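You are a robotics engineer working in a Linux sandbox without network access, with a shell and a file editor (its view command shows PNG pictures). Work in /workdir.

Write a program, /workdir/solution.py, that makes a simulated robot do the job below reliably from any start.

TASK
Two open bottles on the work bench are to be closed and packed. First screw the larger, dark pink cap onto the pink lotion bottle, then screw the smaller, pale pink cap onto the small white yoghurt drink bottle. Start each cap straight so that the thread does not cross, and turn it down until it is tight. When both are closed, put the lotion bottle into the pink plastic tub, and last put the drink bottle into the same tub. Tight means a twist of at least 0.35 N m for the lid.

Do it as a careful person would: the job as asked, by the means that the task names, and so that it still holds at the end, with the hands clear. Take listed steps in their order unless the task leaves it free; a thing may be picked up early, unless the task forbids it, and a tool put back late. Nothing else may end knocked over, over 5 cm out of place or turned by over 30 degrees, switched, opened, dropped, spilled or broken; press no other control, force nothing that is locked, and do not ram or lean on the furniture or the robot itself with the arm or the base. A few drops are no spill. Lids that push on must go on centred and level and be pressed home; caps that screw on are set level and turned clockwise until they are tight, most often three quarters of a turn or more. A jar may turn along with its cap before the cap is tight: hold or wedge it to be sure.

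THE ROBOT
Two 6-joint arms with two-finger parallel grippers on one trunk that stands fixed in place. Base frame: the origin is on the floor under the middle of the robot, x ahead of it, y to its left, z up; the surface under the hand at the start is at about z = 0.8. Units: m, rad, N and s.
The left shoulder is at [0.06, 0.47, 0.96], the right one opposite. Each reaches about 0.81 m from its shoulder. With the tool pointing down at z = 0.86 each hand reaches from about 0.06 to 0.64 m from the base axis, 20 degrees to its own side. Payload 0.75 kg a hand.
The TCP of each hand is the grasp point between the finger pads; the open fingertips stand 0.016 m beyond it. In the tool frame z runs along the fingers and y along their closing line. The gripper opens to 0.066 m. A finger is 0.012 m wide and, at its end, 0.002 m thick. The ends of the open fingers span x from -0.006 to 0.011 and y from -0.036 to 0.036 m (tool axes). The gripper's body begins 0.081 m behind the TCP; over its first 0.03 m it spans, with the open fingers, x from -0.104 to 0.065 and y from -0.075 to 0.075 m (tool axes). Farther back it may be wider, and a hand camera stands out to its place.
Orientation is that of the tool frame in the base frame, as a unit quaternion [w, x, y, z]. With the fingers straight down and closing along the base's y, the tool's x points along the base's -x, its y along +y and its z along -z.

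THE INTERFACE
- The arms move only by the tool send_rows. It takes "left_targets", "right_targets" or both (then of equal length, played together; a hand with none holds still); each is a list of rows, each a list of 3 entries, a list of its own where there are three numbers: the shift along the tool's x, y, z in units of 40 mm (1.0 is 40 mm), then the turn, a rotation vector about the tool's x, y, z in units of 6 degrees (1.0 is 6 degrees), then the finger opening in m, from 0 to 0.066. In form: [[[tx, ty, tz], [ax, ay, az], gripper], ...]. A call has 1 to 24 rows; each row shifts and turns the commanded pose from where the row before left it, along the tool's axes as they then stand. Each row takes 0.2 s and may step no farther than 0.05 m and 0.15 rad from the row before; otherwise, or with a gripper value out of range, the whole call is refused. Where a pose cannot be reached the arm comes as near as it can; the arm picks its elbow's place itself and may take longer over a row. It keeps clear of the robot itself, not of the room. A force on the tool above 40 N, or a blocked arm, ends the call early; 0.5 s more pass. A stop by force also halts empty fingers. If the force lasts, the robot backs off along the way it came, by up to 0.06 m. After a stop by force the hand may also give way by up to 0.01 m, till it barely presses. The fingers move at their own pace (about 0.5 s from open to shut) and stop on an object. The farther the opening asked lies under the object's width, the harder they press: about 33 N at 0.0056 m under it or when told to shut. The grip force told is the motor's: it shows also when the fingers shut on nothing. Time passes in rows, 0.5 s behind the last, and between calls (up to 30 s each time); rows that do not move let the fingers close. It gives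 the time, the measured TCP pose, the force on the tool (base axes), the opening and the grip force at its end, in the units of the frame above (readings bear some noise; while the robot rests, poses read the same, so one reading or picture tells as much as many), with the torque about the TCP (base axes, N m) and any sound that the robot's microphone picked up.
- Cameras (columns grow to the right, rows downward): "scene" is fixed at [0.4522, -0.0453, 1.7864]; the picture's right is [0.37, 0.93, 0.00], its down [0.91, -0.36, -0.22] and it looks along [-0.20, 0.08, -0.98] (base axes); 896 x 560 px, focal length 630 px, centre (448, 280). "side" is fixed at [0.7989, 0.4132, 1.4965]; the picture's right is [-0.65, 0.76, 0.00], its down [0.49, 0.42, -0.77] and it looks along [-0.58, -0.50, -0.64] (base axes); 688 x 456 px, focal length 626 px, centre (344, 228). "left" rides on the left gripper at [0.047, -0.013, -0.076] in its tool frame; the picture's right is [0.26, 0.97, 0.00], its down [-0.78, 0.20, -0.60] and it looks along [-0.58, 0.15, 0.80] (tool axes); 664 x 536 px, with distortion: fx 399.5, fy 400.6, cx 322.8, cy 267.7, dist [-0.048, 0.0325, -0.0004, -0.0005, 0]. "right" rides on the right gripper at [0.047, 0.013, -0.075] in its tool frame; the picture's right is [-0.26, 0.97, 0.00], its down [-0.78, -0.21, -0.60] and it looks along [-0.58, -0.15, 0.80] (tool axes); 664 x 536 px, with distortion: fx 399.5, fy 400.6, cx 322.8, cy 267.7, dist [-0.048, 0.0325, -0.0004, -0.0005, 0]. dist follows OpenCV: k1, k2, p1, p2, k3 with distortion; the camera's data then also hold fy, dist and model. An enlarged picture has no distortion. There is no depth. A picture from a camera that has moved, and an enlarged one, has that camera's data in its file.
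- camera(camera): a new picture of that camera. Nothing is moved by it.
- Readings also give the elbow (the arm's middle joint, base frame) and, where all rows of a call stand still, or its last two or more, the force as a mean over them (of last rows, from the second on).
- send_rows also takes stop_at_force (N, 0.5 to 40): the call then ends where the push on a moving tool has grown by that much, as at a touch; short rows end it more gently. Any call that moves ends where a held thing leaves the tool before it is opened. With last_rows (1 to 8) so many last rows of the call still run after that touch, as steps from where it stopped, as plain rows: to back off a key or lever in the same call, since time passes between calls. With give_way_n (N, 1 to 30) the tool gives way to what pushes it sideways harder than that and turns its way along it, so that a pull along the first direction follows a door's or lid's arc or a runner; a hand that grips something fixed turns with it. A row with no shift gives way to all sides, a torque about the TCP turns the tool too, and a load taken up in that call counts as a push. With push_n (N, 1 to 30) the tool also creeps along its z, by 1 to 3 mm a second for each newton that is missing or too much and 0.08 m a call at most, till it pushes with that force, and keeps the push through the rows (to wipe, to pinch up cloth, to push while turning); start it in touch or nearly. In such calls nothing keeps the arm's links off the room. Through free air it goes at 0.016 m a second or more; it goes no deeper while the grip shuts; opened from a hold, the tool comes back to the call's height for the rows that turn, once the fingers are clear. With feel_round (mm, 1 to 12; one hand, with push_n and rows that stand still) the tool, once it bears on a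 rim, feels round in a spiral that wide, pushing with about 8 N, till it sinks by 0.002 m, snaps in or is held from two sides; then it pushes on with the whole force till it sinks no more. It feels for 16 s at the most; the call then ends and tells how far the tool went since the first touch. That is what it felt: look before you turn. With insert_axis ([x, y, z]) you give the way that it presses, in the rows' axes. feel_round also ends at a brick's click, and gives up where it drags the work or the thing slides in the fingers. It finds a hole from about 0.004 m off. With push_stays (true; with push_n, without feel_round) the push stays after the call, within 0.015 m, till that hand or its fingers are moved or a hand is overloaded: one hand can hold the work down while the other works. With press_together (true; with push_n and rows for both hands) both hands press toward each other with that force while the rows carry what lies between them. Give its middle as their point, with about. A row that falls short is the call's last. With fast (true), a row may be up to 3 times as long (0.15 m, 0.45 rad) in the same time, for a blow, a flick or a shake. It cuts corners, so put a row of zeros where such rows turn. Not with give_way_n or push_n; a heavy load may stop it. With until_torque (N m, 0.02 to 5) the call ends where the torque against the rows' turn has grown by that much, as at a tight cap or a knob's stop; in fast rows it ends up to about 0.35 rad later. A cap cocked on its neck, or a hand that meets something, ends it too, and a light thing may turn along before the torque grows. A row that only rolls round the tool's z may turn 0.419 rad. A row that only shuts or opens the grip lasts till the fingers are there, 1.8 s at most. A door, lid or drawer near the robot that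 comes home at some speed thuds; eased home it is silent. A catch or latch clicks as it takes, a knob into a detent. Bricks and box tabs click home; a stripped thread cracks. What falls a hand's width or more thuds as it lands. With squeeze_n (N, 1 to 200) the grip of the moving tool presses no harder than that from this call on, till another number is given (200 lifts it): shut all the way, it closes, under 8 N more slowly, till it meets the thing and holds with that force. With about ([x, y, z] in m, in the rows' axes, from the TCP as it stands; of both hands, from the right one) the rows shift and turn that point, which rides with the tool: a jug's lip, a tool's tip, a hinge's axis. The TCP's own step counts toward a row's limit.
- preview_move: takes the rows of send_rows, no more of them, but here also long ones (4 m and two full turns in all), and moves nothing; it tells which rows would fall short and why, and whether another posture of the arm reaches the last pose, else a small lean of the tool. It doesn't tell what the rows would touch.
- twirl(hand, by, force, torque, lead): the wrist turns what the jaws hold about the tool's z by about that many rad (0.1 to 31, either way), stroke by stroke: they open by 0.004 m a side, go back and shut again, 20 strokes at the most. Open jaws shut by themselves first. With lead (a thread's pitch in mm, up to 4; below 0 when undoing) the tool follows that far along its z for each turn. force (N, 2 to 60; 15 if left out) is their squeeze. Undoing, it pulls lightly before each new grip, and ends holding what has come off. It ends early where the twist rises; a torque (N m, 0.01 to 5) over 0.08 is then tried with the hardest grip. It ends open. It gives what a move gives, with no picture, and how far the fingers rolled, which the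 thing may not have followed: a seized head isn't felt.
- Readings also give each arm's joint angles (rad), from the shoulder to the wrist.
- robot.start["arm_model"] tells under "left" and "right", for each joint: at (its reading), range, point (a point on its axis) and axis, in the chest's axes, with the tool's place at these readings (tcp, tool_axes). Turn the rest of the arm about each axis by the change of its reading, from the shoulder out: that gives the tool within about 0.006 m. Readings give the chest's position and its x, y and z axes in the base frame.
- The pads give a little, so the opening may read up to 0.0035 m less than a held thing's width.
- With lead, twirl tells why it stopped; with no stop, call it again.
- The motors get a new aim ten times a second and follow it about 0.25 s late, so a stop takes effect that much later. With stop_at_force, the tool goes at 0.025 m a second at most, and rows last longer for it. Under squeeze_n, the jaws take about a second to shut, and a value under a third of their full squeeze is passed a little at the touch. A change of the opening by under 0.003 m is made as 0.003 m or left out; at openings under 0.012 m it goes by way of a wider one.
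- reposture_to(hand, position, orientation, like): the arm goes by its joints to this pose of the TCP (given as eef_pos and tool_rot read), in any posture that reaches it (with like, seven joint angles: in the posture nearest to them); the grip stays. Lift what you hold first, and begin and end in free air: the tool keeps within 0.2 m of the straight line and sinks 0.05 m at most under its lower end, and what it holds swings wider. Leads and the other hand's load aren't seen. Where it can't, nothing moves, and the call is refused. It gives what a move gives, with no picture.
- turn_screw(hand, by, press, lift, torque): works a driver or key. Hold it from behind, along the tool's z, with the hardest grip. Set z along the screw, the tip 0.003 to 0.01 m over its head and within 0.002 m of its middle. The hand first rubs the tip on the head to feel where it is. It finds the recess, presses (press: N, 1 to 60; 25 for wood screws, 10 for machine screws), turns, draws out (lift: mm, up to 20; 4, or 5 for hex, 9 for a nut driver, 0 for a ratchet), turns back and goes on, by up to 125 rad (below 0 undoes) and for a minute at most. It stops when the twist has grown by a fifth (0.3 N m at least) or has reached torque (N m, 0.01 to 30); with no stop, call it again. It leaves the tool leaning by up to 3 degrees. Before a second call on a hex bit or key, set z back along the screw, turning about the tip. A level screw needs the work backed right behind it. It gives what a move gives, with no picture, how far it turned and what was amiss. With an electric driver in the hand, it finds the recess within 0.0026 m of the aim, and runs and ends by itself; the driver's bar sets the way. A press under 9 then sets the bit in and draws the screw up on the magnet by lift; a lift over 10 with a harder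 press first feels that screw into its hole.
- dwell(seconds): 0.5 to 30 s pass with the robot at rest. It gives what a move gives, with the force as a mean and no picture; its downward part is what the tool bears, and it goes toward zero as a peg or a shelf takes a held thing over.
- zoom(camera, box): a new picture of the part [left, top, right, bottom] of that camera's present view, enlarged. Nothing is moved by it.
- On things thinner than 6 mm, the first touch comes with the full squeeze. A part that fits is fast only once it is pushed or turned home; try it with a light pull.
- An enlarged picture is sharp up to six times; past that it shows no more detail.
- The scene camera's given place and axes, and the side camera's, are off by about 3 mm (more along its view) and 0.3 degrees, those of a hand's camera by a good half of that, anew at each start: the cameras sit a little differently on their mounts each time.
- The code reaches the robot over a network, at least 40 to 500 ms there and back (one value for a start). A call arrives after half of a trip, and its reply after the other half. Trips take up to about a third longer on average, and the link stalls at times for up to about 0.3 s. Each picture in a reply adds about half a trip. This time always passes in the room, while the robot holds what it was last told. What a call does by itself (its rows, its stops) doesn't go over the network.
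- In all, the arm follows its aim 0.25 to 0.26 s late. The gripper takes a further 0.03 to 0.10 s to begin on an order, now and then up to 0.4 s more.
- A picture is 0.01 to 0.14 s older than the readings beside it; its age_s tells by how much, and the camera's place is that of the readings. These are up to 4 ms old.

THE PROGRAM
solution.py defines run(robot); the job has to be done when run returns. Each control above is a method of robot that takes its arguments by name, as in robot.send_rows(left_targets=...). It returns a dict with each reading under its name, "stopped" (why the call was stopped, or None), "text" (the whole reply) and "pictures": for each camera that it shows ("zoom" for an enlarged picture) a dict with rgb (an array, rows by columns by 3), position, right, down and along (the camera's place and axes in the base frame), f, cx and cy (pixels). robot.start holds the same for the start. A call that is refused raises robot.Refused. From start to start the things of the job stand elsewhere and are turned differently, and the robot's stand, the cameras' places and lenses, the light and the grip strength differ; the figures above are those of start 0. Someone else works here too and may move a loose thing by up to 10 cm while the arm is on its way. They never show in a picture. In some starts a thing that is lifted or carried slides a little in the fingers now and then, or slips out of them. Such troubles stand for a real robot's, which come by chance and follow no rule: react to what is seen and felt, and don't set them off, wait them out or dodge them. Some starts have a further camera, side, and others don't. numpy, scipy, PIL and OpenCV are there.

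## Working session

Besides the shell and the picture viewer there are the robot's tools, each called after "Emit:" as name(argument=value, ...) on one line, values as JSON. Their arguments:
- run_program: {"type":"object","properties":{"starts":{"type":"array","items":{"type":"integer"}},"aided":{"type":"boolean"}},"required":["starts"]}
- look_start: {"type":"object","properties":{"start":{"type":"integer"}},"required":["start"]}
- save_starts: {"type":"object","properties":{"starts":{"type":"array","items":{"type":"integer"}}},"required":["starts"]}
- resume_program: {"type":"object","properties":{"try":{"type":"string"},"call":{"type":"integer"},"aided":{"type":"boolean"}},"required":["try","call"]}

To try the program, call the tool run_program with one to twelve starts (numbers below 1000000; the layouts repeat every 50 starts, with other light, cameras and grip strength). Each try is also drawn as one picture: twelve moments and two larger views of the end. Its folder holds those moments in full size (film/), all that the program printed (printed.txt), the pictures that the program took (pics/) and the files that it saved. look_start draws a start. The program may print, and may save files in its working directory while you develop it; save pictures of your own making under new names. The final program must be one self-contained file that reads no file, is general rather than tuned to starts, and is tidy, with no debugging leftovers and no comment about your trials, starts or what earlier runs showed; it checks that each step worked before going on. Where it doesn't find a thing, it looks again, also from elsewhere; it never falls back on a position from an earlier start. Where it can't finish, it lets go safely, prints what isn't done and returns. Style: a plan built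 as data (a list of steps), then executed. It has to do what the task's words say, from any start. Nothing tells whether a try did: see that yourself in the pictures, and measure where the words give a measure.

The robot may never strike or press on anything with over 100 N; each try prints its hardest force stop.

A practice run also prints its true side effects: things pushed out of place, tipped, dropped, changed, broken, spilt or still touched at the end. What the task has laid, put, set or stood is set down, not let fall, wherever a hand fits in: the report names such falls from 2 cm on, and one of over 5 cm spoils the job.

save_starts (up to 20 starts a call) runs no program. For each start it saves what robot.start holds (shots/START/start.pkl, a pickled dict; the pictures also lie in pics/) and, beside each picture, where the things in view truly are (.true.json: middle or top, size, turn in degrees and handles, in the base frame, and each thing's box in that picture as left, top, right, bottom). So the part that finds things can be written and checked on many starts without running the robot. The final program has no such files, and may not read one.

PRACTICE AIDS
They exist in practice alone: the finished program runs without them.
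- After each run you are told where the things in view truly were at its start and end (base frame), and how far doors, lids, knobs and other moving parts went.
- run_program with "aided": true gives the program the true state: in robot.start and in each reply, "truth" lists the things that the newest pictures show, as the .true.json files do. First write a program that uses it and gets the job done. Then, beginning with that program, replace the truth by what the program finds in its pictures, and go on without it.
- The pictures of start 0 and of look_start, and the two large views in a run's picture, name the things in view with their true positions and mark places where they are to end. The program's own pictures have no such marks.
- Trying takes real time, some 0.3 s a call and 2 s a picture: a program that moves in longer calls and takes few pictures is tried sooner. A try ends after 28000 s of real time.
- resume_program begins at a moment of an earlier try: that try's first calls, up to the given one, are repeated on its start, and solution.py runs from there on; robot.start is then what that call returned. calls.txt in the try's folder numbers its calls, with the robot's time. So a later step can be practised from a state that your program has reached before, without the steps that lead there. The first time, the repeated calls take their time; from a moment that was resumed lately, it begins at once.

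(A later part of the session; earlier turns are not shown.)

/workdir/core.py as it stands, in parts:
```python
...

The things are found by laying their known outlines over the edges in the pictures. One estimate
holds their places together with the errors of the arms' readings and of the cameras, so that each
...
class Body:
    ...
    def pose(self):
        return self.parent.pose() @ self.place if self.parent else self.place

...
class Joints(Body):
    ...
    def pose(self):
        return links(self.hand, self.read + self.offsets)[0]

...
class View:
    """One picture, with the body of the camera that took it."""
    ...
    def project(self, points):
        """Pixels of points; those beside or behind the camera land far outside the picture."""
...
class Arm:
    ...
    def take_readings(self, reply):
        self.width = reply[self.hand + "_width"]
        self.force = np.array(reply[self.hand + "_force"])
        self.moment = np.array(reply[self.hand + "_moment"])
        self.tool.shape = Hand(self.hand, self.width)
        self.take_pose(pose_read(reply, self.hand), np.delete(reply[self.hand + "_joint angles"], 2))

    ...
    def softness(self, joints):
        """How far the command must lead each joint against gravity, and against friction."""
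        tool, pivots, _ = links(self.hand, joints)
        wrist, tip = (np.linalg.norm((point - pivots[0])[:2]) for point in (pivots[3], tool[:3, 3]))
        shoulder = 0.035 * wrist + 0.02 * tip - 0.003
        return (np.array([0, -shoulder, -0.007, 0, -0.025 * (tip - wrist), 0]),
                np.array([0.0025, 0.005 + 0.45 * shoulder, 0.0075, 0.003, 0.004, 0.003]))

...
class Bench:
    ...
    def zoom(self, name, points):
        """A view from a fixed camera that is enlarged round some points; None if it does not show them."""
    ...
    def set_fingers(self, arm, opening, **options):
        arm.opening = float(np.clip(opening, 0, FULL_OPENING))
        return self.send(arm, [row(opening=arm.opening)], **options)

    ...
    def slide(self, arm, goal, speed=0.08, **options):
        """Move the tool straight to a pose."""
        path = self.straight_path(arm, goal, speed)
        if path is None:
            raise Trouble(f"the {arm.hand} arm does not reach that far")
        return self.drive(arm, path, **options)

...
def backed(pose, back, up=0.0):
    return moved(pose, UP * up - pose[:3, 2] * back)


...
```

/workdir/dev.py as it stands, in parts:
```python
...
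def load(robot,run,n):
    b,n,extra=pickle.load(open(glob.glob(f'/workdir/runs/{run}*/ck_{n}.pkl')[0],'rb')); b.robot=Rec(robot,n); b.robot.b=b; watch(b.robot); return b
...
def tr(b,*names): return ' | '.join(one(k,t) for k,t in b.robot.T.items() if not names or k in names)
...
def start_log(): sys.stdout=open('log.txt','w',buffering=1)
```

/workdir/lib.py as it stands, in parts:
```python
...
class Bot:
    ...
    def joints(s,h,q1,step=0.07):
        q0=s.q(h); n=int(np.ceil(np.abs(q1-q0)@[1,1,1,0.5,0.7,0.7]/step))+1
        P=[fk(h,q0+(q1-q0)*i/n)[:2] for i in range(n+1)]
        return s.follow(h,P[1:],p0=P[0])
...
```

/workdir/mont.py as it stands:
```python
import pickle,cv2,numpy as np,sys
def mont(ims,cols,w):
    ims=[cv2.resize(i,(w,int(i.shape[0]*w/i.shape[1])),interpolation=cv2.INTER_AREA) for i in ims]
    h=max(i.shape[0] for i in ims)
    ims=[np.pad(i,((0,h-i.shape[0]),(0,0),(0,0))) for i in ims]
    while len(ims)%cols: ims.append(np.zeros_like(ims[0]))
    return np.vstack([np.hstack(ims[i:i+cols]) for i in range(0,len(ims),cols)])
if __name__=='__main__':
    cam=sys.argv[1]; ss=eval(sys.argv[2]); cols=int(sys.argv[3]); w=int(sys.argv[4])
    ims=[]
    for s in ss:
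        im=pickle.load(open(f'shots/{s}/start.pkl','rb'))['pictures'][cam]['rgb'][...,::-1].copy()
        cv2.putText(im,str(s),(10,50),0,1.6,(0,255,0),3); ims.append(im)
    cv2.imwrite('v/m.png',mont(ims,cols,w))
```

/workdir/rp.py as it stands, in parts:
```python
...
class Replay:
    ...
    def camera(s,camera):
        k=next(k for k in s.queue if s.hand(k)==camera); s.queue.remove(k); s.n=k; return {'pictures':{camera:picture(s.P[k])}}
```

```bash
cd /workdir; grep -v "_left" runs/043_start8/log.txt | cut -c1-290; grep _left runs/043_start8/log.txt | cut -c1-100; python3 -c "
import cv2,glob
from mont import mont
fs=[f for f in sorted(glob.glob('runs/043_start8/ov/*.jpg')) if 'left' not in f]
cv2.imwrite('v/m.png',mont([cv2.imread(f) for f in fs[:8]],4,420))"
```

```text
  SHIFT drink bottle left lean 35 from [442.  10.] to [ 390. -100.] call 160
before 179 tcp [387.5 -98.2 919.4] foot [ 389.4 -102.6  808.6] w 0.0269 F [ 2.5 -5.4  3.9] M [0.18 0.02 0.02] q [ 1.06  0.73  1.03 -0.11  0.78  0.3 ] lead [ 0.   -0.01  0.   -0.   -0.01 -0.01] dri 388,-102,809 y86 t0
down 181 tcp [387.5 -98.5 910.1] foot [ 389.4 -102.6  799.3] w 0.0269 F [  8.2 -13.7  10.4] M [0.43 0.33 0.03] q [ 1.06  0.74  1.04 -0.11  0.76  0.3 ] lead [ 0.   -0.01 -0.01 -0.01  0.01  0.01] dri 388,-102,800 y86 t0
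rest 183 tcp [387.6 -98.4 910.1] foot [ 389.5 -102.7  799.3] w 0.0269 F [ 4.9 -9.2  2.7] M [ 0.37  0.01 -0.01] q [ 1.06  0.74  1.04 -0.11  0.76  0.3 ] lead [ 0.   -0.03 -0.01 -0.   -0.    0.  ] dri 388,-102,800 y86 t0
open 185 tcp [387.3 -98.6 910.1] foot [ 389.  -103.   799.3] w 0.0449 F [-3.   1.4  0.2] M [-0.14 -0.14  0.  ] q [ 1.06  0.74  1.04 -0.1   0.76  0.3 ] lead [ 0.   -0.03 -0.01 -0.   -0.    0.  ] dri 388,-102,800 y86 t0
back 187 tcp [386.  -96.  906.5] foot [387.  -99.2 795.6] w 0.0449 F [ 13.  -23.8  -2.6] M [-0.32 -0.26  0.  ] q [ 1.06  0.74  1.05 -0.1   0.76  0.3 ] lead [ 0.   -0.06  0.   -0.01  0.    0.  ] dri 388,-102,800 y86 t0
back 189 tcp [383.9 -91.6 916.9] foot [385.  -94.8 806.1] w 0.0449 F [ 14.6 -23.3  -1.1] M [-0.31 -0.16 -0.1 ] q [ 1.06  0.71  1.07 -0.1   0.77  0.3 ] lead [ 0.01 -0.05  0.   -0.    0.    0.  ] dri 388,-102,800 y86 t0
back 191 tcp [378.9 -89.5 935.7] foot [380.7 -94.1 824.9] w 0.0449 F [ 13.  -23.9  -1. ] M [-0.3  -0.26 -0.05] q [ 1.07  0.67  1.09 -0.1   0.78  0.29] lead [ 0.   -0.05  0.    0.    0.   -0.  ] dri 388,-102,800 y86 t0
back 193 tcp [376.  -84.5 945.2] foot [377.5 -88.7 834.4] w 0.0449 F [ 10.5 -18.6  -2.4] M [-0.36 -0.12 -0.02] q [ 1.07  0.64  1.11 -0.1   0.79  0.29] lead [ 0.   -0.05  0.   -0.01  0.    0.01] dri 388,-102,800 y86 t0
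back 195 tcp [373.8 -81.8 955.3] foot [375.5 -85.9 844.5] w 0.0449 F [ 13.2 -23.2  -0.4] M [-0.38 -0.11 -0.07] q [ 1.07  0.62  1.11 -0.1   0.81  0.3 ] lead [ 0.   -0.04  0.01 -0.01 -0.    0.01] dri 388,-102,800 y86 t0
back 197 tcp [368.3 -77.  965.7] foot [369.4 -81.5 854.9] w 0.0449 F [ 12.6 -22.9   1. ] M [-0.29 -0.26 -0.03] q [ 1.07  0.59  1.14 -0.09  0.82  0.29] lead [ 0.   -0.04  0.   -0.01  0.   -0.  ] dri 388,-102,800 y86 t0
back 199 tcp [368.1 -74.9 969.5] foot [369.4 -78.5 858.7] w 0.0449 F [ 0.2  2.  -8.4] M [-0.38 -0.09 -0.05] q [ 1.08  0.58  1.13 -0.11  0.84  0.3 ] lead [-0.   -0.04 -0.01 -0.   -0.01 -0.01] dri 388,-102,800 y86 t0
  162_left dri:0.89/1.00/1.00 lar:0.96/1.00/0.99 tub:0.99/1.00/0.93 sma:1.00/1.00/0.59 lot:0.99/1.00
  165_left tub:0.90/1.00/0.57 dri:0.88/1.00/0.48 
  167_left dri:0.92/1.00/0.55 tub:0.88/1.00/0.50 
  170_left dri:0.94/1.00/0.65 tub:1.00/1.00/0.31 
  175_left dri:0.90/1.00/0.51 tub:1.00/1.00/0.27 
  178_left dri:0.84/1.00/0.51 tub:0.73/1.00/0.36 
```

View /workdir/v/m.png

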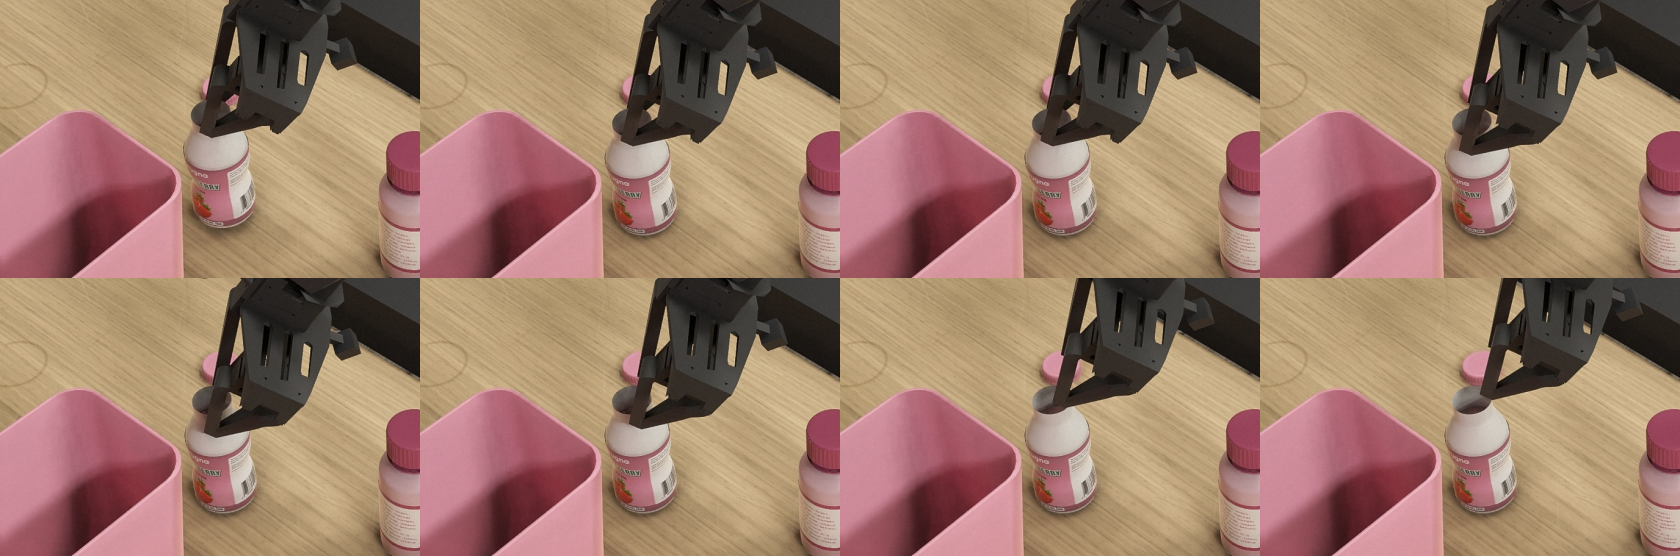

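```bash
cd /workdir; cat > solution.py <<'E'
import sys; sys.path.insert(0,'/workdir')
from dev import *
from core import *
def run(robot):
    start_log(); b=load(robot,'042_start8',160); arm=b.arms['left']; arm.take_readings(robot.start); arm.opening=0; arm.aim=arm.joints.read+arm.softness(arm.joints.read)[0]
    v=View(b.fixed['side'],b.cameras['side'],b.wood['side']); c=v.project(np.array([.39,-.1,.88])); box=[int(x) for x in(*(c-70),*(c+70))]
    def rep(t):
        r=b.robot.zoom(camera='side',box=box); cv2.imwrite(f'ov/{b.robot.n}_{t}.jpg',r['pictures']['zoom']['rgb'][...,::-1])
        print(t,b.robot.n,'tcp',(arm.pose()[:3,3]*1e3).round(1),'w',arm.width,'F',arm.force,'M',arm.moment,'q',arm.joints.read.round(3),tr(b,'dri'))
    rep('rest'); r=b.robot.camera(camera='left'); cv2.imwrite(f'ov/{b.robot.n}_h.jpg',r['pictures']['left']['rgb'][...,::-1])
    b.set_fingers(arm,arm.width+0.018); rep('open'); r=b.robot.camera(camera='left'); cv2.imwrite(f'ov/{b.robot.n}_h.jpg',r['pictures']['left']['rgb'][...,::-1])
    b.slide(arm,backed(arm.pose(),0.05,0.02)); rep('back')
E
```

```text
(no output)
```

Emit:
resume_program(try="042_start8", call=183, aided=true)

```text
start 8: the program ran to its end; ended at 253 s after 7 calls; force stops 0; side effects: none; picture: runs/044_start8/film.png
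truly, at the start (base frame, m): lotion bottle middle [0.354, 0.027, 0.858], turned -141.0 degrees; yoghurt drink middle [0.44, 0.008, 0.851], turned 86.0 degrees; pink strainer tub top [0.551, -0.09, 0.804], turned 1.0 degrees; lid middle [0.3, 0.18, 0.81], turned -90.0 degrees; lid middle [0.3, -0.2, 0.805], turned -90.0 degrees; pink strainer tub middle [0.551, -0.09, 0.876], turned 1.0 degrees; stiff noodle dough bar middle [0.5, 0.31, 0.821], turned -86.0 degrees
truly, at the end (base frame, m): lotion bottle middle [0.329, 0.036, 0.858], turned -142.0 degrees; yoghurt drink middle [0.393, -0.108, 0.851], turned 86.0 degrees; pink strainer tub top [0.551, -0.09, 0.804], turned 1.0 degrees; lid middle [0.329, 0.036, 0.91], turned 134.0 degrees; pink strainer tub middle [0.551, -0.09, 0.876], turned 1.0 degrees; lid middle [0.3, -0.2, 0.805], turned -90.0 degrees; cup sealer power switch middle [0.627, -0.205, 0.817], turned to -10.0 degrees (shut -10.0, open 10.0); cup sealer lever middle [0.725, -0.25, 1.033], turned to -0.0 degrees (shut 0.0, open 44.0); cake press lever middle [0.726, 0.12, 0.977], turned to -0.0 degrees (shut 0.0, open 44.0); takeaway cup middle [0.53, -0.49, 0.848], turned -90.0 degrees; stiff noodle dough bar middle [0.5, 0.31, 0.821], turned -86.0 degrees; sauce dish middle [0.32, -0.65, 0.812], turned -90.0 degrees; sesame mill drawer middle [0.794, -0.05, 0.835], slid to 0.0 (shut 0.0, open 0.074); sesame mill crank middle [0.82, -0.106, 0.978], turned to -0.0 degrees (shut 0.0, open 360.0)
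truly, parts that move: cake press lever turns from 0 (shut) to 44 (open) degrees: -0 at the start, -0 to -0 on the way, -0 at the end; cup sealer power switch turns from -10 (shut) to 10 (open) degrees: -10 at the start, -10 to -10 on the way, -10 at the end; sesame mill drawer slides from 0 (shut) to 74 (open) mm: 0 at the start, 0 to 0 on the way, 0 at the end; cup sealer lever turns from 0 (shut) to 44 (open) degrees: -0 at the start, -0 to -0 on the way, -0 at the end; sesame mill crank turns from 0 (shut) to 360 (open) degrees: -0 at the start, -0 to -0 on the way, -0 at the end
```

```bash
cd /workdir; cat runs/044_start8/log.txt | cut -c1-290; python3 -c "
import cv2,glob
from mont import mont
fs=[f for f in sorted(glob.glob('runs/044_start8/ov/*.jpg'))]
cv2.imwrite('v/m.png',mont([cv2.imread(f) for f in fs[:8]],3,560))"
```

```text
rest 161 tcp [ 391.5 -102.4  919. ] w 0.027 F [-9.7 18.8 -4.9] M [-0.19 -0.05 -0.04] q [ 1.06  0.78  0.94 -0.1   0.84  0.29] dri 393,-107,809 y86 t1
  [163] MOVED dri 393,-107,809 y86 t1 -> dri 393,-108,800 y86 t0
open 164 tcp [ 392.4 -103.5  920.2] w 0.0451 F [ 6.  -8.4  1.6] M [0.33 0.29 0.02] q [ 1.06  0.78  0.94 -0.11  0.83  0.29] dri 393,-108,800 y86 t0
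back 167 tcp [372.8 -82.6 976.8] w 0.0451 F [ 13.9 -24.3   0.4] M [-0.36 -0.12 -0.07] q [ 1.08  0.62  1.04 -0.1   0.9   0.29] dri 393,-108,800 y86 t0
```

View /workdir/v/m.png

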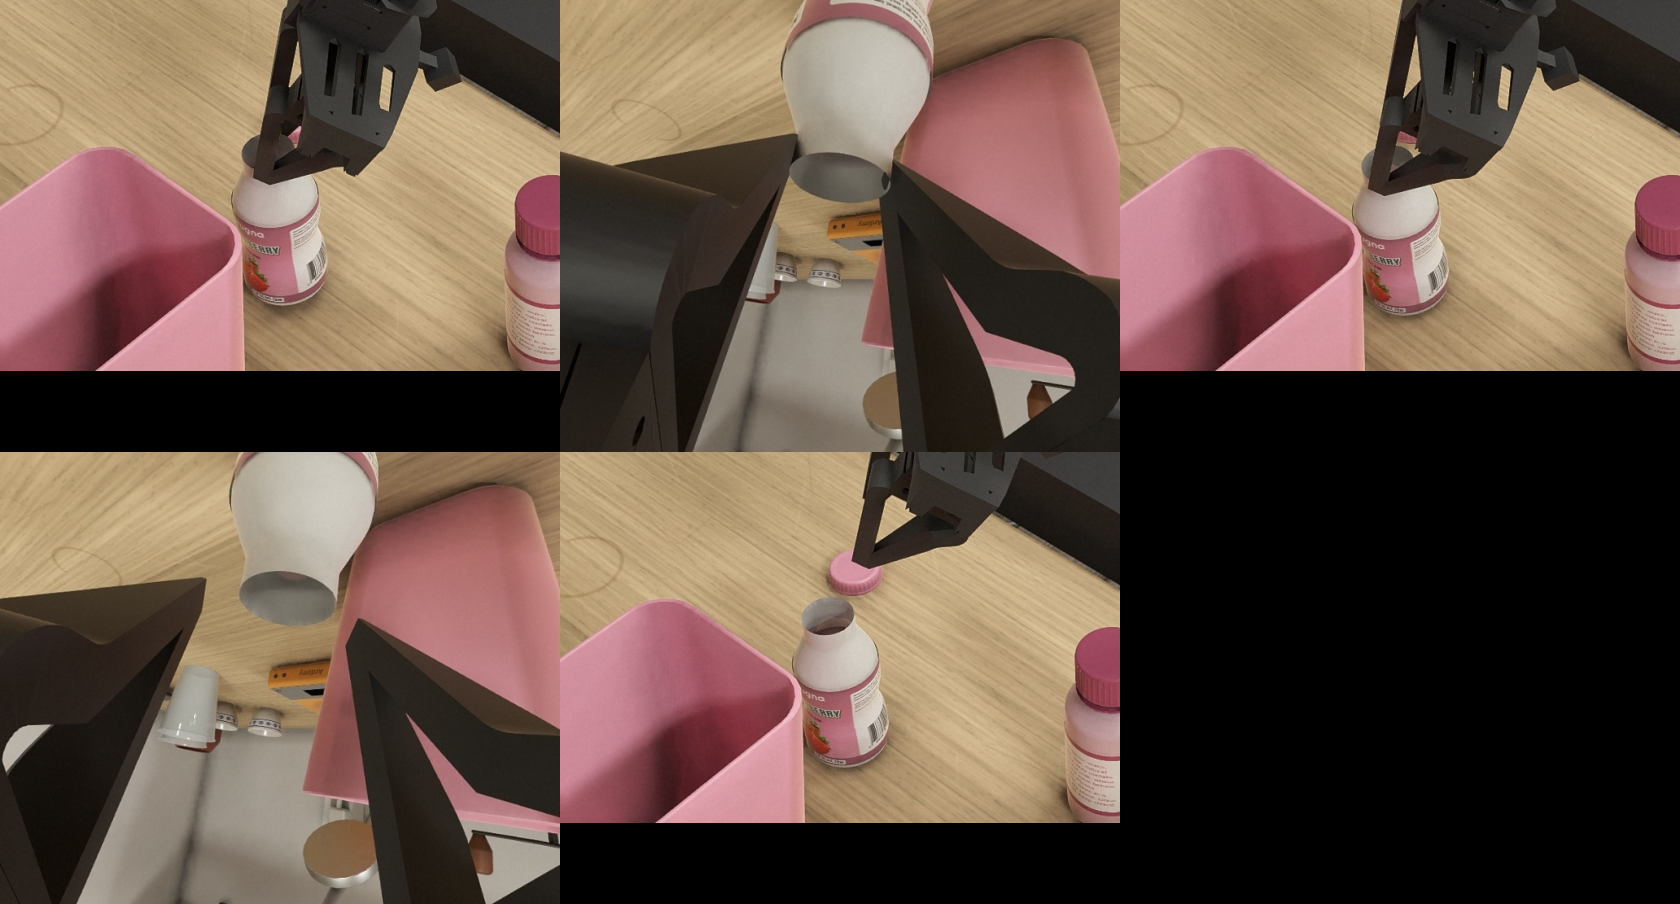

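```bash
cd /workdir && ls && wc -l src/*.py && cat build.sh && cat full.py
```

```text
__pycache__
a.txt
b.txt
build.sh
core.py
d1.py
dbg.py
dev.py
ed.py
ev.sh
full.py
h1.py
kin.py
lay.py
layouts.pkl
lib.py
mont.py
o1.py
o2.py
o3.py
o4.py
old
ov.py
p1.py
p2.py
p3.py
p4.py
p5.py
pics
r1.py
rp.py
runs
shots
show.py
solution.py
src
start0
truthlib.py
v
vis.py
  161 src/10_geometry.py
  250 src/20_shapes.py
  118 src/30_estimate.py
  245 src/40_vision.py
  133 src/50_arm.py
  125 src/60_world.py
  252 src/70_motion.py
  261 src/80_plan.py
  509 src/90_steps.py
 2054 total
#!/bin/bash
cd /workdir && cat src/*.py > core.py && python -c "import core"
import sys; sys.path.insert(0,'/workdir')
from dev import *
def run(robot):
    start_log(); play(fresh(robot))
```

```bash
cd /workdir && cat src/10_geometry.py src/20_shapes.py src/30_estimate.py
```

```text
"""Screw the caps onto the lotion bottle and the drink bottle, then pack both into the tub.

The things are found by laying their known outlines over the edges in the pictures. One estimate
holds their places together with the errors of the arms' readings and of the cameras, so that each
picture also tells where the hand truly is. The job itself is the list PLAN at the end of the file.
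Lengths are in metres, except in the tables of shapes, which are in millimetres.
"""
import itertools
from contextlib import contextmanager
from dataclasses import dataclass

import cv2
import numpy as np
from scipy.spatial.transform import Rotation

BENCH = 0.8
STAND_TOP, STAND_FRONT = 0.832, 0.2
UP = np.array([0.0, 0.0, 1.0])
SIDE = {"left": 1.0, "right": -1.0}


class Trouble(Exception):
    """A step has not worked, and has to be tried anew or given up."""


# ---------------------------------------------------------------- frames

def unit(vectors):
    vectors = np.asarray(vectors, float)
    return vectors / np.maximum(np.linalg.norm(vectors, axis=-1, keepdims=True), 1e-12)


def turned(rotation_vector):
    return cv2.Rodrigues(np.asarray(rotation_vector, float))[0]


def turn_of(axes):
    return Rotation.from_matrix(axes).as_rotvec()


def about_y(angle):
    c, s = np.cos(angle), np.sin(angle)
    return np.array([[c, 0, s], [0, 1, 0], [-s, 0, c]])


def about_z(angle):
    c, s = np.cos(angle), np.sin(angle)
    return np.array([[c, -s, 0], [s, c, 0], [0, 0, 1]])


def wrapped(angle):
    return (angle + np.pi) % (2 * np.pi) - np.pi


def frame(position=(0, 0, 0), axes=np.eye(3)):
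    pose = np.eye(4)
    pose[:3, :3], pose[:3, 3] = axes, position
    return pose


def inverse(pose):
    return frame(-pose[:3, 3] @ pose[:3, :3], pose[:3, :3].T)


def outward(pose, points):
    """Points given in a frame, as its parent sees them."""
    return points @ pose[:3, :3].T + pose[:3, 3]


def inward(pose, points):
    """Points given in a frame's parent, as the frame sees them."""
    return (points - pose[:3, 3]) @ pose[:3, :3]


def moved(pose, step):
    """The pose shifted by step[:3] and turned about its own origin by step[3:], in outer axes."""
    step = np.r_[step, np.zeros(6 - len(step))]
    return frame(pose[:3, 3] + step[:3], turned(step[3:]) @ pose[:3, :3])


def step_between(start, end):
    return np.r_[end[:3, 3] - start[:3, 3], turn_of(end[:3, :3] @ start[:3, :3].T)]


def lever(offset):
    """Carries a small motion over to a point that lies at this offset on the same body."""
    x, y, z = offset
    matrix = np.eye(6)
    matrix[:3, 3:] = [[0, z, -y], [-z, 0, x], [y, -x, 0]]
    return matrix


def tilt_of(pose):
    return np.arccos(np.clip(pose[2, 2], -1, 1))


def pointing(heading, lean, roll=0.0):
    """Tool axes that lean from straight down toward a heading; at roll 0 the camera is below."""
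    return about_z(heading) @ about_y(np.pi - lean) @ about_z(roll)


# ---------------------------------------------------------------- the arm's joints

UPPER_ARM, ARM_BEND, FOREARM, HAND_LENGTH = 0.30585, 0.19595, 0.3, 0.1998
JOINT_LOW = np.array([-2.95, -1.75, 0.1, -2.95, -1.77, -2.95])
JOINT_HIGH = np.array([2.95, 1.17, 3.0, 2.95, 2.12, 2.95])
PARKED = np.array([0.1, -0.4, 1.5, 0.0, 1.7, 0.0])
SHOULDER, ELBOW, PITCH_JOINT, ROLL = np.eye(6)[[1, 2, 4, 5]]
EASY_REACH, EASY_ELBOW, FULL_REACH = 0.565, 0.95, 0.597


def shoulder_of(hand):
    return np.array([0.06, 0.47 * SIDE[hand], 0.96])


def links(hand, joints):
    """The tool's pose, and a point on each joint's axis with that axis."""
    mirror = -SIDE[hand]
    shoulder, waist = shoulder_of(hand), about_z(mirror * joints[0])
    elbow = shoulder + waist @ about_y(joints[1] + ARM_BEND)[:, 2] * UPPER_ARM
    forearm = waist @ about_y(joints[1] + joints[2]) @ about_z(mirror * joints[3])
    wrist = elbow + forearm[:, 2] * FOREARM
    axes = forearm @ about_y(joints[4]) @ about_z(mirror * joints[5])
    return (frame(wrist + axes[:, 2] * HAND_LENGTH, axes),
            np.array([shoulder, shoulder, elbow, wrist, wrist, wrist]),
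            np.array([mirror * UP, waist[:, 1], waist[:, 1], mirror * forearm[:, 2],
                      forearm[:, 1], mirror * axes[:, 2]]))


def joint_motions(hand, joints, point):
    """How each joint moves and turns a point that rides with the tool, one column a joint."""
    _, pivots, axes = links(hand, joints)
    return np.c_[np.cross(axes, point - pivots), axes].T


def wrist_reach(hand, pose):
    return np.linalg.norm(pose[:3, 3] - pose[:3, 2] * HAND_LENGTH - shoulder_of(hand))


def joints_for(hand, pose, like=PARKED):
    """The joint angles nearest to `like` that give this pose, or None if it is out of reach."""
    mirror, reach = -SIDE[hand], wrist_reach(hand, pose)
    if not 0.15 < reach < UPPER_ARM + FOREARM - 0.002:
        return None
    x, y, z = pose[:3, 3] - pose[:3, 2] * HAND_LENGTH - shoulder_of(hand)
    heading, slope = np.arctan2(y, x), np.arctan2(np.hypot(x, y), z)
    upper = slope - np.arccos((reach**2 + UPPER_ARM**2 - FOREARM**2) / (2 * reach * UPPER_ARM))
    fore = slope + np.arccos((reach**2 + FOREARM**2 - UPPER_ARM**2) / (2 * reach * FOREARM))
    rest = (about_z(heading) @ about_y(fore)).T @ pose[:3, :3]
    choices = [np.array([mirror * heading, upper - ARM_BEND, fore - upper + ARM_BEND,
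                         mirror * np.arctan2(flip * rest[1, 2], flip * rest[0, 2]),
                         flip * np.arccos(np.clip(rest[2, 2], -1, 1)),
                         mirror * np.arctan2(flip * rest[2, 1], -flip * rest[2, 0])])
               for flip in (1, -1)]
    return min(choices, key=lambda joints: abs(joints[3] - like[3]))


def within_limits(joints, margin=0.0):
    return joints is not None and bool(np.all((joints > JOINT_LOW + margin) & (joints < JOINT_HIGH - margin)))


# ---------------------------------------------------------------- shapes

# The way in which the colour changes along an edge's normal, in the channels of a View:
# (not wooden, pink, bright). An outline takes its kind from what lies behind it.
ANY, TO_WOOD = (0, 0, 0), (-0.6, -1, 0)
PINKER, PALER, BRIGHTER, DARKER = (0, 1, 0), (0, -1, 0), (0, 0, 1), (0, 0, -1)
CIRCLE = np.linspace(-np.pi, np.pi, 120, endpoint=False)


def edge_table(points, normals, change, line):
    """Rows of: point, normal of the plane through edge and eye, colour change, number of the line."""
    return np.c_[points, normals, np.tile((*change, line), (len(points), 1))]


def on_circle(radius, height, angles):
    return np.stack(np.broadcast_arrays(radius * np.cos(angles), radius * np.sin(angles), height), -1)


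def corner(radius, height, rounding, first, last):
    angles = np.radians(np.linspace(first, last, 8))
    return list(zip(radius + rounding * np.cos(angles), height + rounding * np.sin(angles)))


class Round:
    """A turned shape that stands on its origin.

    profile: (radius, height) from the foot up. rings: (radius, height, colour change upward), where
    TO_WOOD stands for a sharp end of the shape. paint: (radius, height, least and most pink).
    """

    def __init__(self, profile, rings, paint):
        self.profile = np.array(profile, float) / 1000
        self.radius, self.height = self.profile.max(0)
        self.rings = [(radius / 1000, height / 1000, change) for radius, height, change in rings]
        self.paint = np.array(paint, float) / (1000, 1000, 1, 1)
        run = np.r_[0, np.cumsum(np.linalg.norm(np.diff(self.profile, axis=0), axis=1))]
        fine = np.stack([np.interp(np.arange(0, run[-1], 0.0004), run, c) for c in self.profile.T], 1)
        self.surface = np.c_[fine, unit(np.gradient(fine, axis=0)[:, ::-1] * (1, -1))]

    def distance(self, points):
        height = points[..., 2]
        side = np.hypot(points[..., 0], points[..., 1]) - np.interp(height, *self.profile.T[::-1])
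        end = np.abs(height - self.height / 2) - self.height / 2
        return np.hypot(np.maximum(side, 0), np.maximum(end, 0)) + np.minimum(np.maximum(side, end), 0)

    def hull(self):
        heights = np.linspace(0, self.height, int(self.height / 0.012) + 2)[:, None]
        return on_circle(np.interp(heights, *self.profile.T[::-1]), heights, CIRCLE[::8]).reshape(-1, 3)

    def open_to(self, points, eye):
        along = unit(eye - points)[:, None] * np.geomspace(0.0015, 0.13, 20)[:, None]
        return self.distance(points[:, None] + along).min(1) > -0.0004

    def skin(self, eye):
        rows = np.repeat(self.paint, 20, 0)
        points = on_circle(rows[:, 0], rows[:, 1], np.tile(CIRCLE[::6], len(self.paint)))
        facing = self.distance(points + 0.003 * unit(eye - points)) > self.distance(points) + 0.0012
        return np.c_[points, rows[:, 2:]][facing & self.open_to(points, eye)]

    def silhouette(self, eye):
        """Where the line of sight grazes the surface."""
        radius, height, out, up = self.surface.T
        fixed, swing = out * radius + up * (height - eye[2]), out * np.hypot(eye[0], eye[1])
        rows = np.flatnonzero(np.abs(fixed) < 0.999 * np.abs(swing))
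        angles = np.arccos(fixed[rows] / swing[rows])
        facing = fixed[:, None] - swing[:, None] * np.cos(CIRCLE)
        row, column = np.nonzero(facing[:-1] * facing[1:] < 0)
        rows = np.r_[rows, rows, row + facing[row, column] / (facing[row, column] - facing[row + 1, column])]
        angles = np.r_[angles, -angles, CIRCLE[column]] + np.arctan2(eye[1], eye[0])
        radius, height, out, up = (np.interp(rows, np.arange(len(c)), c) for c in self.surface.T)
        return edge_table(on_circle(radius, height, angles), unit(on_circle(out, up, angles)), TO_WOOD, 0)

    def edges(self, eye):
        spokes = on_circle(1.0, 0.0, CIRCLE)
        tables = [self.silhouette(eye)]
        for line, (radius, height, change) in enumerate(self.rings, 1):
            points = on_circle(radius, height, CIRCLE)
            normals = unit(np.cross(points - eye, np.cross(UP, spokes)))
            normals *= np.sign(normals[:, 2:])
            front = (unit(eye - points) * spokes).sum(1)
            if change == TO_WOOD:
                normals *= np.sign((normals * spokes).sum(1))[:, None]
                shown = (front < 0) == ((height > self.height / 2) == (eye[2] > height))
            else:
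                shown = front > (0.25 if radius > 0.8 * self.radius else 0.08)
            tables.append(edge_table(points, normals, change, line)[shown])
        table = np.vstack(tables)
        table = table[self.open_to(table[:, :3], eye)]
        behind = unit(table[:, :3] - eye)[:, None] * np.geomspace(0.0015, 0.13, 20)[:, None]
        on_itself = self.distance((table[:, :3] + 0.0007 * table[:, 3:6])[:, None] + behind).min(1) < 0
        table[on_itself & (table[:, 6] != 0), 6:9] = ANY
        return table[~(on_itself & (table[:, 9] == 0))]


class Tub:
    """An open box with rounded corners and sloping walls that stands on its origin."""

    height, floor, wall, radius = 0.152, 0.004, 0.003, 0.102
    foot, top = np.array([0.0775, 0.0425, 0.015]), np.array([0.0925, 0.0575, 0.0238])
    pink = (0.4, 0.9)

    def section(self, height):
        """Where the corners' centres lie at a height, and their radius."""
        sizes = self.foot + (self.top - self.foot) * np.clip(np.asarray(height)[..., None] / self.height, 0, 1)
        return sizes[..., :2] - sizes[..., 2:], sizes[..., 2]

    def beside(self, points):
        """How far points lie outside the walls' outer face."""
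        half, rounding = self.section(points[..., 2])
        gap = np.abs(points[..., :2]) - half
        return np.linalg.norm(np.maximum(gap, 0), axis=-1) + np.minimum(gap.max(-1), 0) - rounding

    def distance(self, points):
        beside, over = self.beside(points), points[..., 2] - self.height
        side = np.maximum(beside, np.minimum(-beside - self.wall, points[..., 2] - self.floor))
        return np.where(over > 0, np.hypot(np.maximum(side, 0), over), side)

    def loop(self, height, inset=0.0):
        """Points round the wall at a height, and the level outward direction at each."""
        half, rounding = self.section(height)
        points, spokes = [], []
        for quarter, sign in enumerate(np.array([(1, 1), (-1, 1), (-1, -1), (1, -1)])):
            out = on_circle(1.0, 0.0, (quarter + np.linspace(0, 1, 9)) * np.pi / 2)
            bend = np.r_[half * sign, height] + out * (rounding - inset)
            run = np.cross(UP, out[-1]) * 2 * half[quarter % 2]
            share = np.linspace(0, 1, 20 if quarter % 2 else 36)[1:-1, None]
            points += [bend, bend[-1] + share * run]
            spokes += [out, np.tile(out[-1], (len(share), 1))]
        return np.vstack(points), np.vstack(spokes)

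    def hull(self):
        return np.vstack([self.loop(height)[0][::3] for height in (0, self.height)])

    def skin(self, eye):
        points = np.vstack([self.loop(height, 0.008)[0][::6] for height in (0.02, self.height - 0.01)])
        return np.c_[points, np.tile(self.pink, (len(points), 1))]

    def edges(self, eye):
        (rim, spokes), foot = self.loop(self.height), self.loop(0.002)[0]
        tangents = np.cross(UP, spokes)
        faces = unit(np.cross(tangents, rim - foot))
        front = ((eye - rim) * faces).sum(1) > 0
        upper = ~front if eye[2] > self.height else front

        def line(points, away, shown, change, number):
            normals = unit(np.cross(points - eye, tangents))
            normals *= np.sign((normals * away).sum(1))[:, None]
            return edge_table(points, normals, change, number)[shown]

        tables = [line(rim, rim - foot, upper, TO_WOOD, 0), line(foot, foot - rim, front, TO_WOOD, 1)]
        if eye[2] > self.height:
            tables.append(line(self.loop(self.height, self.wall)[0], spokes, front, BRIGHTER, 2))
        for i in np.flatnonzero(front != np.roll(front, 1)):
            points = foot[i] + np.linspace(0.1, 0.9, 30)[:, None] * (rim[i] - foot[i])
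            normal = unit(np.cross(rim[i] - eye, rim[i] - foot[i]))
            tables.append(edge_table(points, np.tile(normal * np.sign(normal @ spokes[i]), (30, 1)), TO_WOOD, 3))
        return np.vstack(tables)


LOTION = Round(
    corner(21, 4, 4, -90, 0) + [(25, 17.9), (25.25, 18), (25.25, 68), (25, 68.1), (25, 77), (24.7, 80), (23.5, 82.6),
                                (21.4, 85), (19.1, 87.4), (16.8, 90.3), (16, 92), (16, 93.7), (18.5, 93.9),
                                (18.8, 95), (18.5, 96.2), (16, 96.4), (16, 116)],
    rings=[(16, 116, TO_WOOD), (14.85, 116.5, DARKER), (25.25, 68, PALER), (25.3, 64.5, PINKER),
           (25.25, 21.5, PALER), (25.3, 18, PINKER), (16, 96.3, PALER), (18.7, 94, PINKER)],
    paint=[(25, 73, 0.15, 0.35), (21.4, 85, 0.15, 0.35), (17.5, 96.3, 0.35, 1.1), (16, 108, 0.15, 0.4)])
DRINK = Round(
    corner(19, 4, 4, -90, 0) + [(23.3, 5), (23.3, 22), (22.8, 27), (21.3, 33), (20.6, 38), (20.65, 42), (21.7, 48),
                                (23.15, 55), (23.3, 57), (23.3, 68.5), (22.8, 69), (22.1, 72), (19.95, 77),
                                (15, 88), (14.1, 90.5), (14, 92), (14, 103)],
    rings=[(14, 102.9, TO_WOOD), (14, 102.9, DARKER), (23.3, 68.7, PALER), (23.3, 5, PINKER)],
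    paint=[(20, 77, -0.05, 0.13), (16.8, 84, -0.05, 0.13), (14, 97, -0.05, 0.17)])
BIG_CAP = Round(
    [(19.2, 0), (19, 18.5)] + corner(17.8, 18.8, 1.2, 0, 90),
    rings=[(19.1, 0.3, TO_WOOD), (18.55, 19.4, BRIGHTER)],
    paint=[(6, 20, 0.55, 1.5), (15, 20, 0.55, 1.5), (19.1, 10, 0.55, 1.5)])
SMALL_CAP = Round(
    [(16.85, 0), (16.75, 4)] + corner(14.2, 7.8, 2.2, 0, 90),
    rings=[(16.85, 0.15, TO_WOOD), (15.5, 9.4, BRIGHTER)],
    paint=[(5, 10, 0.33, 0.7), (12, 10, 0.33, 0.7), (16.75, 4, 0.33, 0.7)])
TUB = Tub()
TUB_RIM = TUB.loop(TUB.height, TUB.wall)[0]

# The hand as tapering blocks in the tool frame: two cuts (z, least x, most x, least y, most y) each.
# A finger's y counts outward from half the opening. The right hand is the left one's mirror image.
FINGER_BLOCKS = [((15.7, -1.5, 8.5, 0, 2), (-22, -16, 16.1, 3, 18.2)),
                 ((-22, -16, 16.1, 3, 18.2), (-50, -28, 22, 5, 28)),
                 ((-50, -28, 22, 5, 28), (-80, -28, 22, 5, 28))]
PALM_BLOCKS = [((-80, -32, 22, -75, 75), (-98, -32, 22, -75, 75)),
               ((-98, -40, 14, -24, 24), (-138, -40, 14, -24, 24)),
               ((-97, -117, -40, -22, 22), (-140, -117, -40, -22, 22)),
               ((-72, 36, 65, -26, -2), (-95, 22, 65, -26, 0)),
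               ((-138, -32, 32, -32, 32), (-225, -32, 32, -32, 32))]
FINGER_CORNERS = np.array([(-1.44, -0.07, 15.7), (8.5, -0.07, 15.7), (8.5, 1.9, 15.7), (-1.44, 1.9, 15.7),
                           (-14.7, 3.54, -22), (15, 3, -22), (16.1, 18.2, -22), (-16, 17, -22)]) / 1000
FINGERTIP, EMPTY, FULL_OPENING, LINK_RADIUS = 0.0157, 0.02, 0.066, 0.04


def block_points(block, spacing=10):
    """Points all over the faces of a block."""
    near, far = np.array(block, float)
    sizes = (far[2] - far[1], far[4] - far[3], near[0] - far[0])
    u, v, w = (c.ravel() for c in np.meshgrid(*(np.linspace(0, 1, int(size / spacing) + 2) for size in sizes)))
    z, x0, x1, y0, y1 = (near + w[:, None] * (far - near)).T
    on_face = (u % 1 == 0) | (v % 1 == 0) | (w % 1 == 0)
    return np.c_[x0 + u * (x1 - x0), y0 + v * (y1 - y0), z][on_face] / 1000


FINGER_PARTS = [block_points(block) for block in FINGER_BLOCKS]
PALM_PARTS = [block_points(block) for block in PALM_BLOCKS]


class Hand:
    """The gripper's shape in the tool frame, at some opening."""

    def __init__(self, hand, opening):
        self.mirror, self.opening = np.array([1, SIDE[hand], 1]), opening
        self.parts = ([self.finger(part, side) for part in FINGER_PARTS for side in (1, -1)]
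                      + [part * self.mirror for part in PALM_PARTS])

    def finger(self, points, side):
        return (points + (0, self.opening / 2, 0)) * (1, side, 1)

    def hull(self):
        return np.vstack(self.parts)

    def distance(self, points):
        x, y, z = np.moveaxis(points * self.mirror * 1000, -1, 0)
        nearest = np.inf
        for blocks, across in ((FINGER_BLOCKS, np.abs(y) - self.opening * 500), (PALM_BLOCKS, y)):
            for near, far in blocks:
                x0, x1, y0, y1 = (np.interp(z, (far[0], near[0]), (far[i], near[i])) for i in range(1, 5))
                gaps = np.maximum([x0 - x, y0 - across, far[0] - z], [x - x1, across - y1, z - near[0]])
                nearest = np.minimum(nearest, np.linalg.norm(np.maximum(gaps, 0), axis=0) + np.minimum(gaps.max(0), 0))
        return nearest / 1000

    def edges(self, eye):
        """The outlines of the two fingers' ends."""
        tables = []
        for side, i, j in itertools.product((1, -1), range(4), (0, 1)):
            corners = self.finger(FINGER_CORNERS, side)
            start, end = corners[i], corners[(i + 1) % 4 if j else i + 4]
            normal = unit(np.cross(start - eye, end - eye))
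            normal *= np.sign(normal @ (start - corners.mean(0)))
            if ((corners - start) @ normal).max() < 1e-5:
                points = np.linspace(start, end, int(np.linalg.norm(end - start) / 0.001) + 1)[1:-1]
                tables.append(edge_table(points, np.tile(normal, (len(points), 1)), BRIGHTER, 0))
        return np.vstack(tables)


# ---------------------------------------------------------------- what is where, and how surely

def spreads(shift, turn):
    """A covariance of pose from standard deviations of shift (m) and turn (degrees)."""
    return np.diag(np.r_[np.broadcast_to(shift, 3), np.radians(np.broadcast_to(turn, 3))] ** 2)


FIXED_CAMERA_ERROR = spreads(0.004, 0.35)
HAND_CAMERA_ERROR = spreads(0.0015, 0.15)
JOINT_ERROR = np.diag([0.015, 0.02, 0.025, 0.06, 0.06, 0.1]) ** 2
TOOL_SLACK = spreads(0.0018, (0.5, 0.5, 0.8))
OUTLINE_ERROR = spreads(0.00015, 0.15)
ON_BENCH = spreads((0.05, 0.05, 0.0002), (0.05, 0.05, 8))
ROUGHLY = spreads((0.05, 0.05, 0.004), (0.4, 0.4, 8))
SET_DOWN = spreads((0.004, 0.004, 0.0002), 0.05)
NUDGED = spreads((0.002, 0.002, 0), (0, 0, 1))
IN_FINGERS = spreads((0.001, 0.0004, 0.001), (0.7, 1.5, 1.5))
ON_NECK = spreads((0.0003, 0.0003, 0.002), (1.5, 1.5, 0.1))


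class Body:
    """A frame with an estimated place in its parent, or in the room if it has none."""

    def __init__(self, estimate, name, shape=None, parent=None, place=None, error=ON_BENCH):
        self.name, self.shape, self.parent, self.place = name, shape, parent, place
        self.estimate, self.span, self.play = estimate, estimate.enrol(self, error), NUDGED

    def placed(self):
        return self.place is not None and (self.parent is None or self.parent.placed())

    def pose(self):
        return self.parent.pose() @ self.place if self.parent else self.place

    def motions(self, point):
        """How each estimated error moves and turns a point of this body."""
        matrix = self.parent.motions(point) if self.parent else np.zeros((6, len(self.estimate.covariance)))
        axes = self.parent.pose()[:3, :3] if self.parent else np.eye(3)
        matrix[:, self.span] = lever(point - self.pose()[:3, 3]) @ np.kron(np.eye(2), axes)
        return matrix

    def nudge(self, step):
        if self.place is not None:
            self.place = moved(self.place, step)

    def settle(self, parent, place, error, play=NUDGED):
        """Start afresh with a new parent and place; play is how far the body may stray from it unseen."""
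        self.parent, self.place, self.play = parent, place, play
        self.estimate.fade(self, 0.0, error)


@contextmanager
def supposing(thing, place):
    """Let a thing stand elsewhere for a thought's length."""
    before, thing.parent, thing.place = (thing.parent, thing.place), None, place
    try:
        yield
    finally:
        thing.parent, thing.place = before


class Joints(Body):
    """An arm's end by its joint readings, whose errors are estimated."""

    def __init__(self, estimate, hand):
        super().__init__(estimate, hand + " joints", place=frame(), error=JOINT_ERROR)
        self.hand, self.read, self.offsets = hand, PARKED, np.zeros(6)

    def pose(self):
        return links(self.hand, self.read + self.offsets)[0]

    def motions(self, point):
        matrix = np.zeros((6, len(self.estimate.covariance)))
        matrix[:, self.span] = joint_motions(self.hand, self.read + self.offsets, point)
        return matrix

    def nudge(self, step):
        self.offsets = self.offsets + step


class Estimate:
    """A Kalman filter over the errors of all bodies."""

    def __init__(self):
        self.bodies, self.covariance = [], np.zeros((0, 0))

    def enrol(self, body, error):
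        self.bodies.append(body)
        self.covariance = np.pad(self.covariance, (0, 6))
        self.covariance[-6:, -6:] = error
        return slice(6 * len(self.bodies) - 6, 6 * len(self.bodies))

    def fade(self, body, kept, added):
        self.covariance[body.span] *= kept
        self.covariance[:, body.span] *= kept
        self.covariance[body.span, body.span] += added

    def relative(self, thing, camera):
        """How the errors move a thing as a camera sees it, and the covariance of that motion."""
        pose = thing.pose()
        motions = thing.motions(pose[:3, 3]) - camera.motions(pose[:3, 3])
        from_top = lever(-pose[:3, 2] * getattr(thing.shape, "height", 0.0))
        return motions, motions @ self.covariance @ motions.T + from_top @ OUTLINE_ERROR @ from_top.T

    def correct(self, thing, camera, seen, remaining):
        """Take in that the camera sees the thing at a pose, with the covariance that remains."""
        seen = inverse(camera.pose()) @ seen
        motions, expected = self.relative(thing, camera)
        gain = self.covariance @ motions.T @ np.linalg.inv(expected)
        total = np.zeros(len(gain))
        for _ in range(4):
            step = gain @ (step_between(thing.pose(), camera.pose() @ seen) + motions @ total) - total
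            total += step
            for body in self.bodies:
                body.nudge(step[body.span])
        self.covariance -= gain @ (expected - remaining) @ gain.T
        self.covariance = (self.covariance + self.covariance.T) / 2
```

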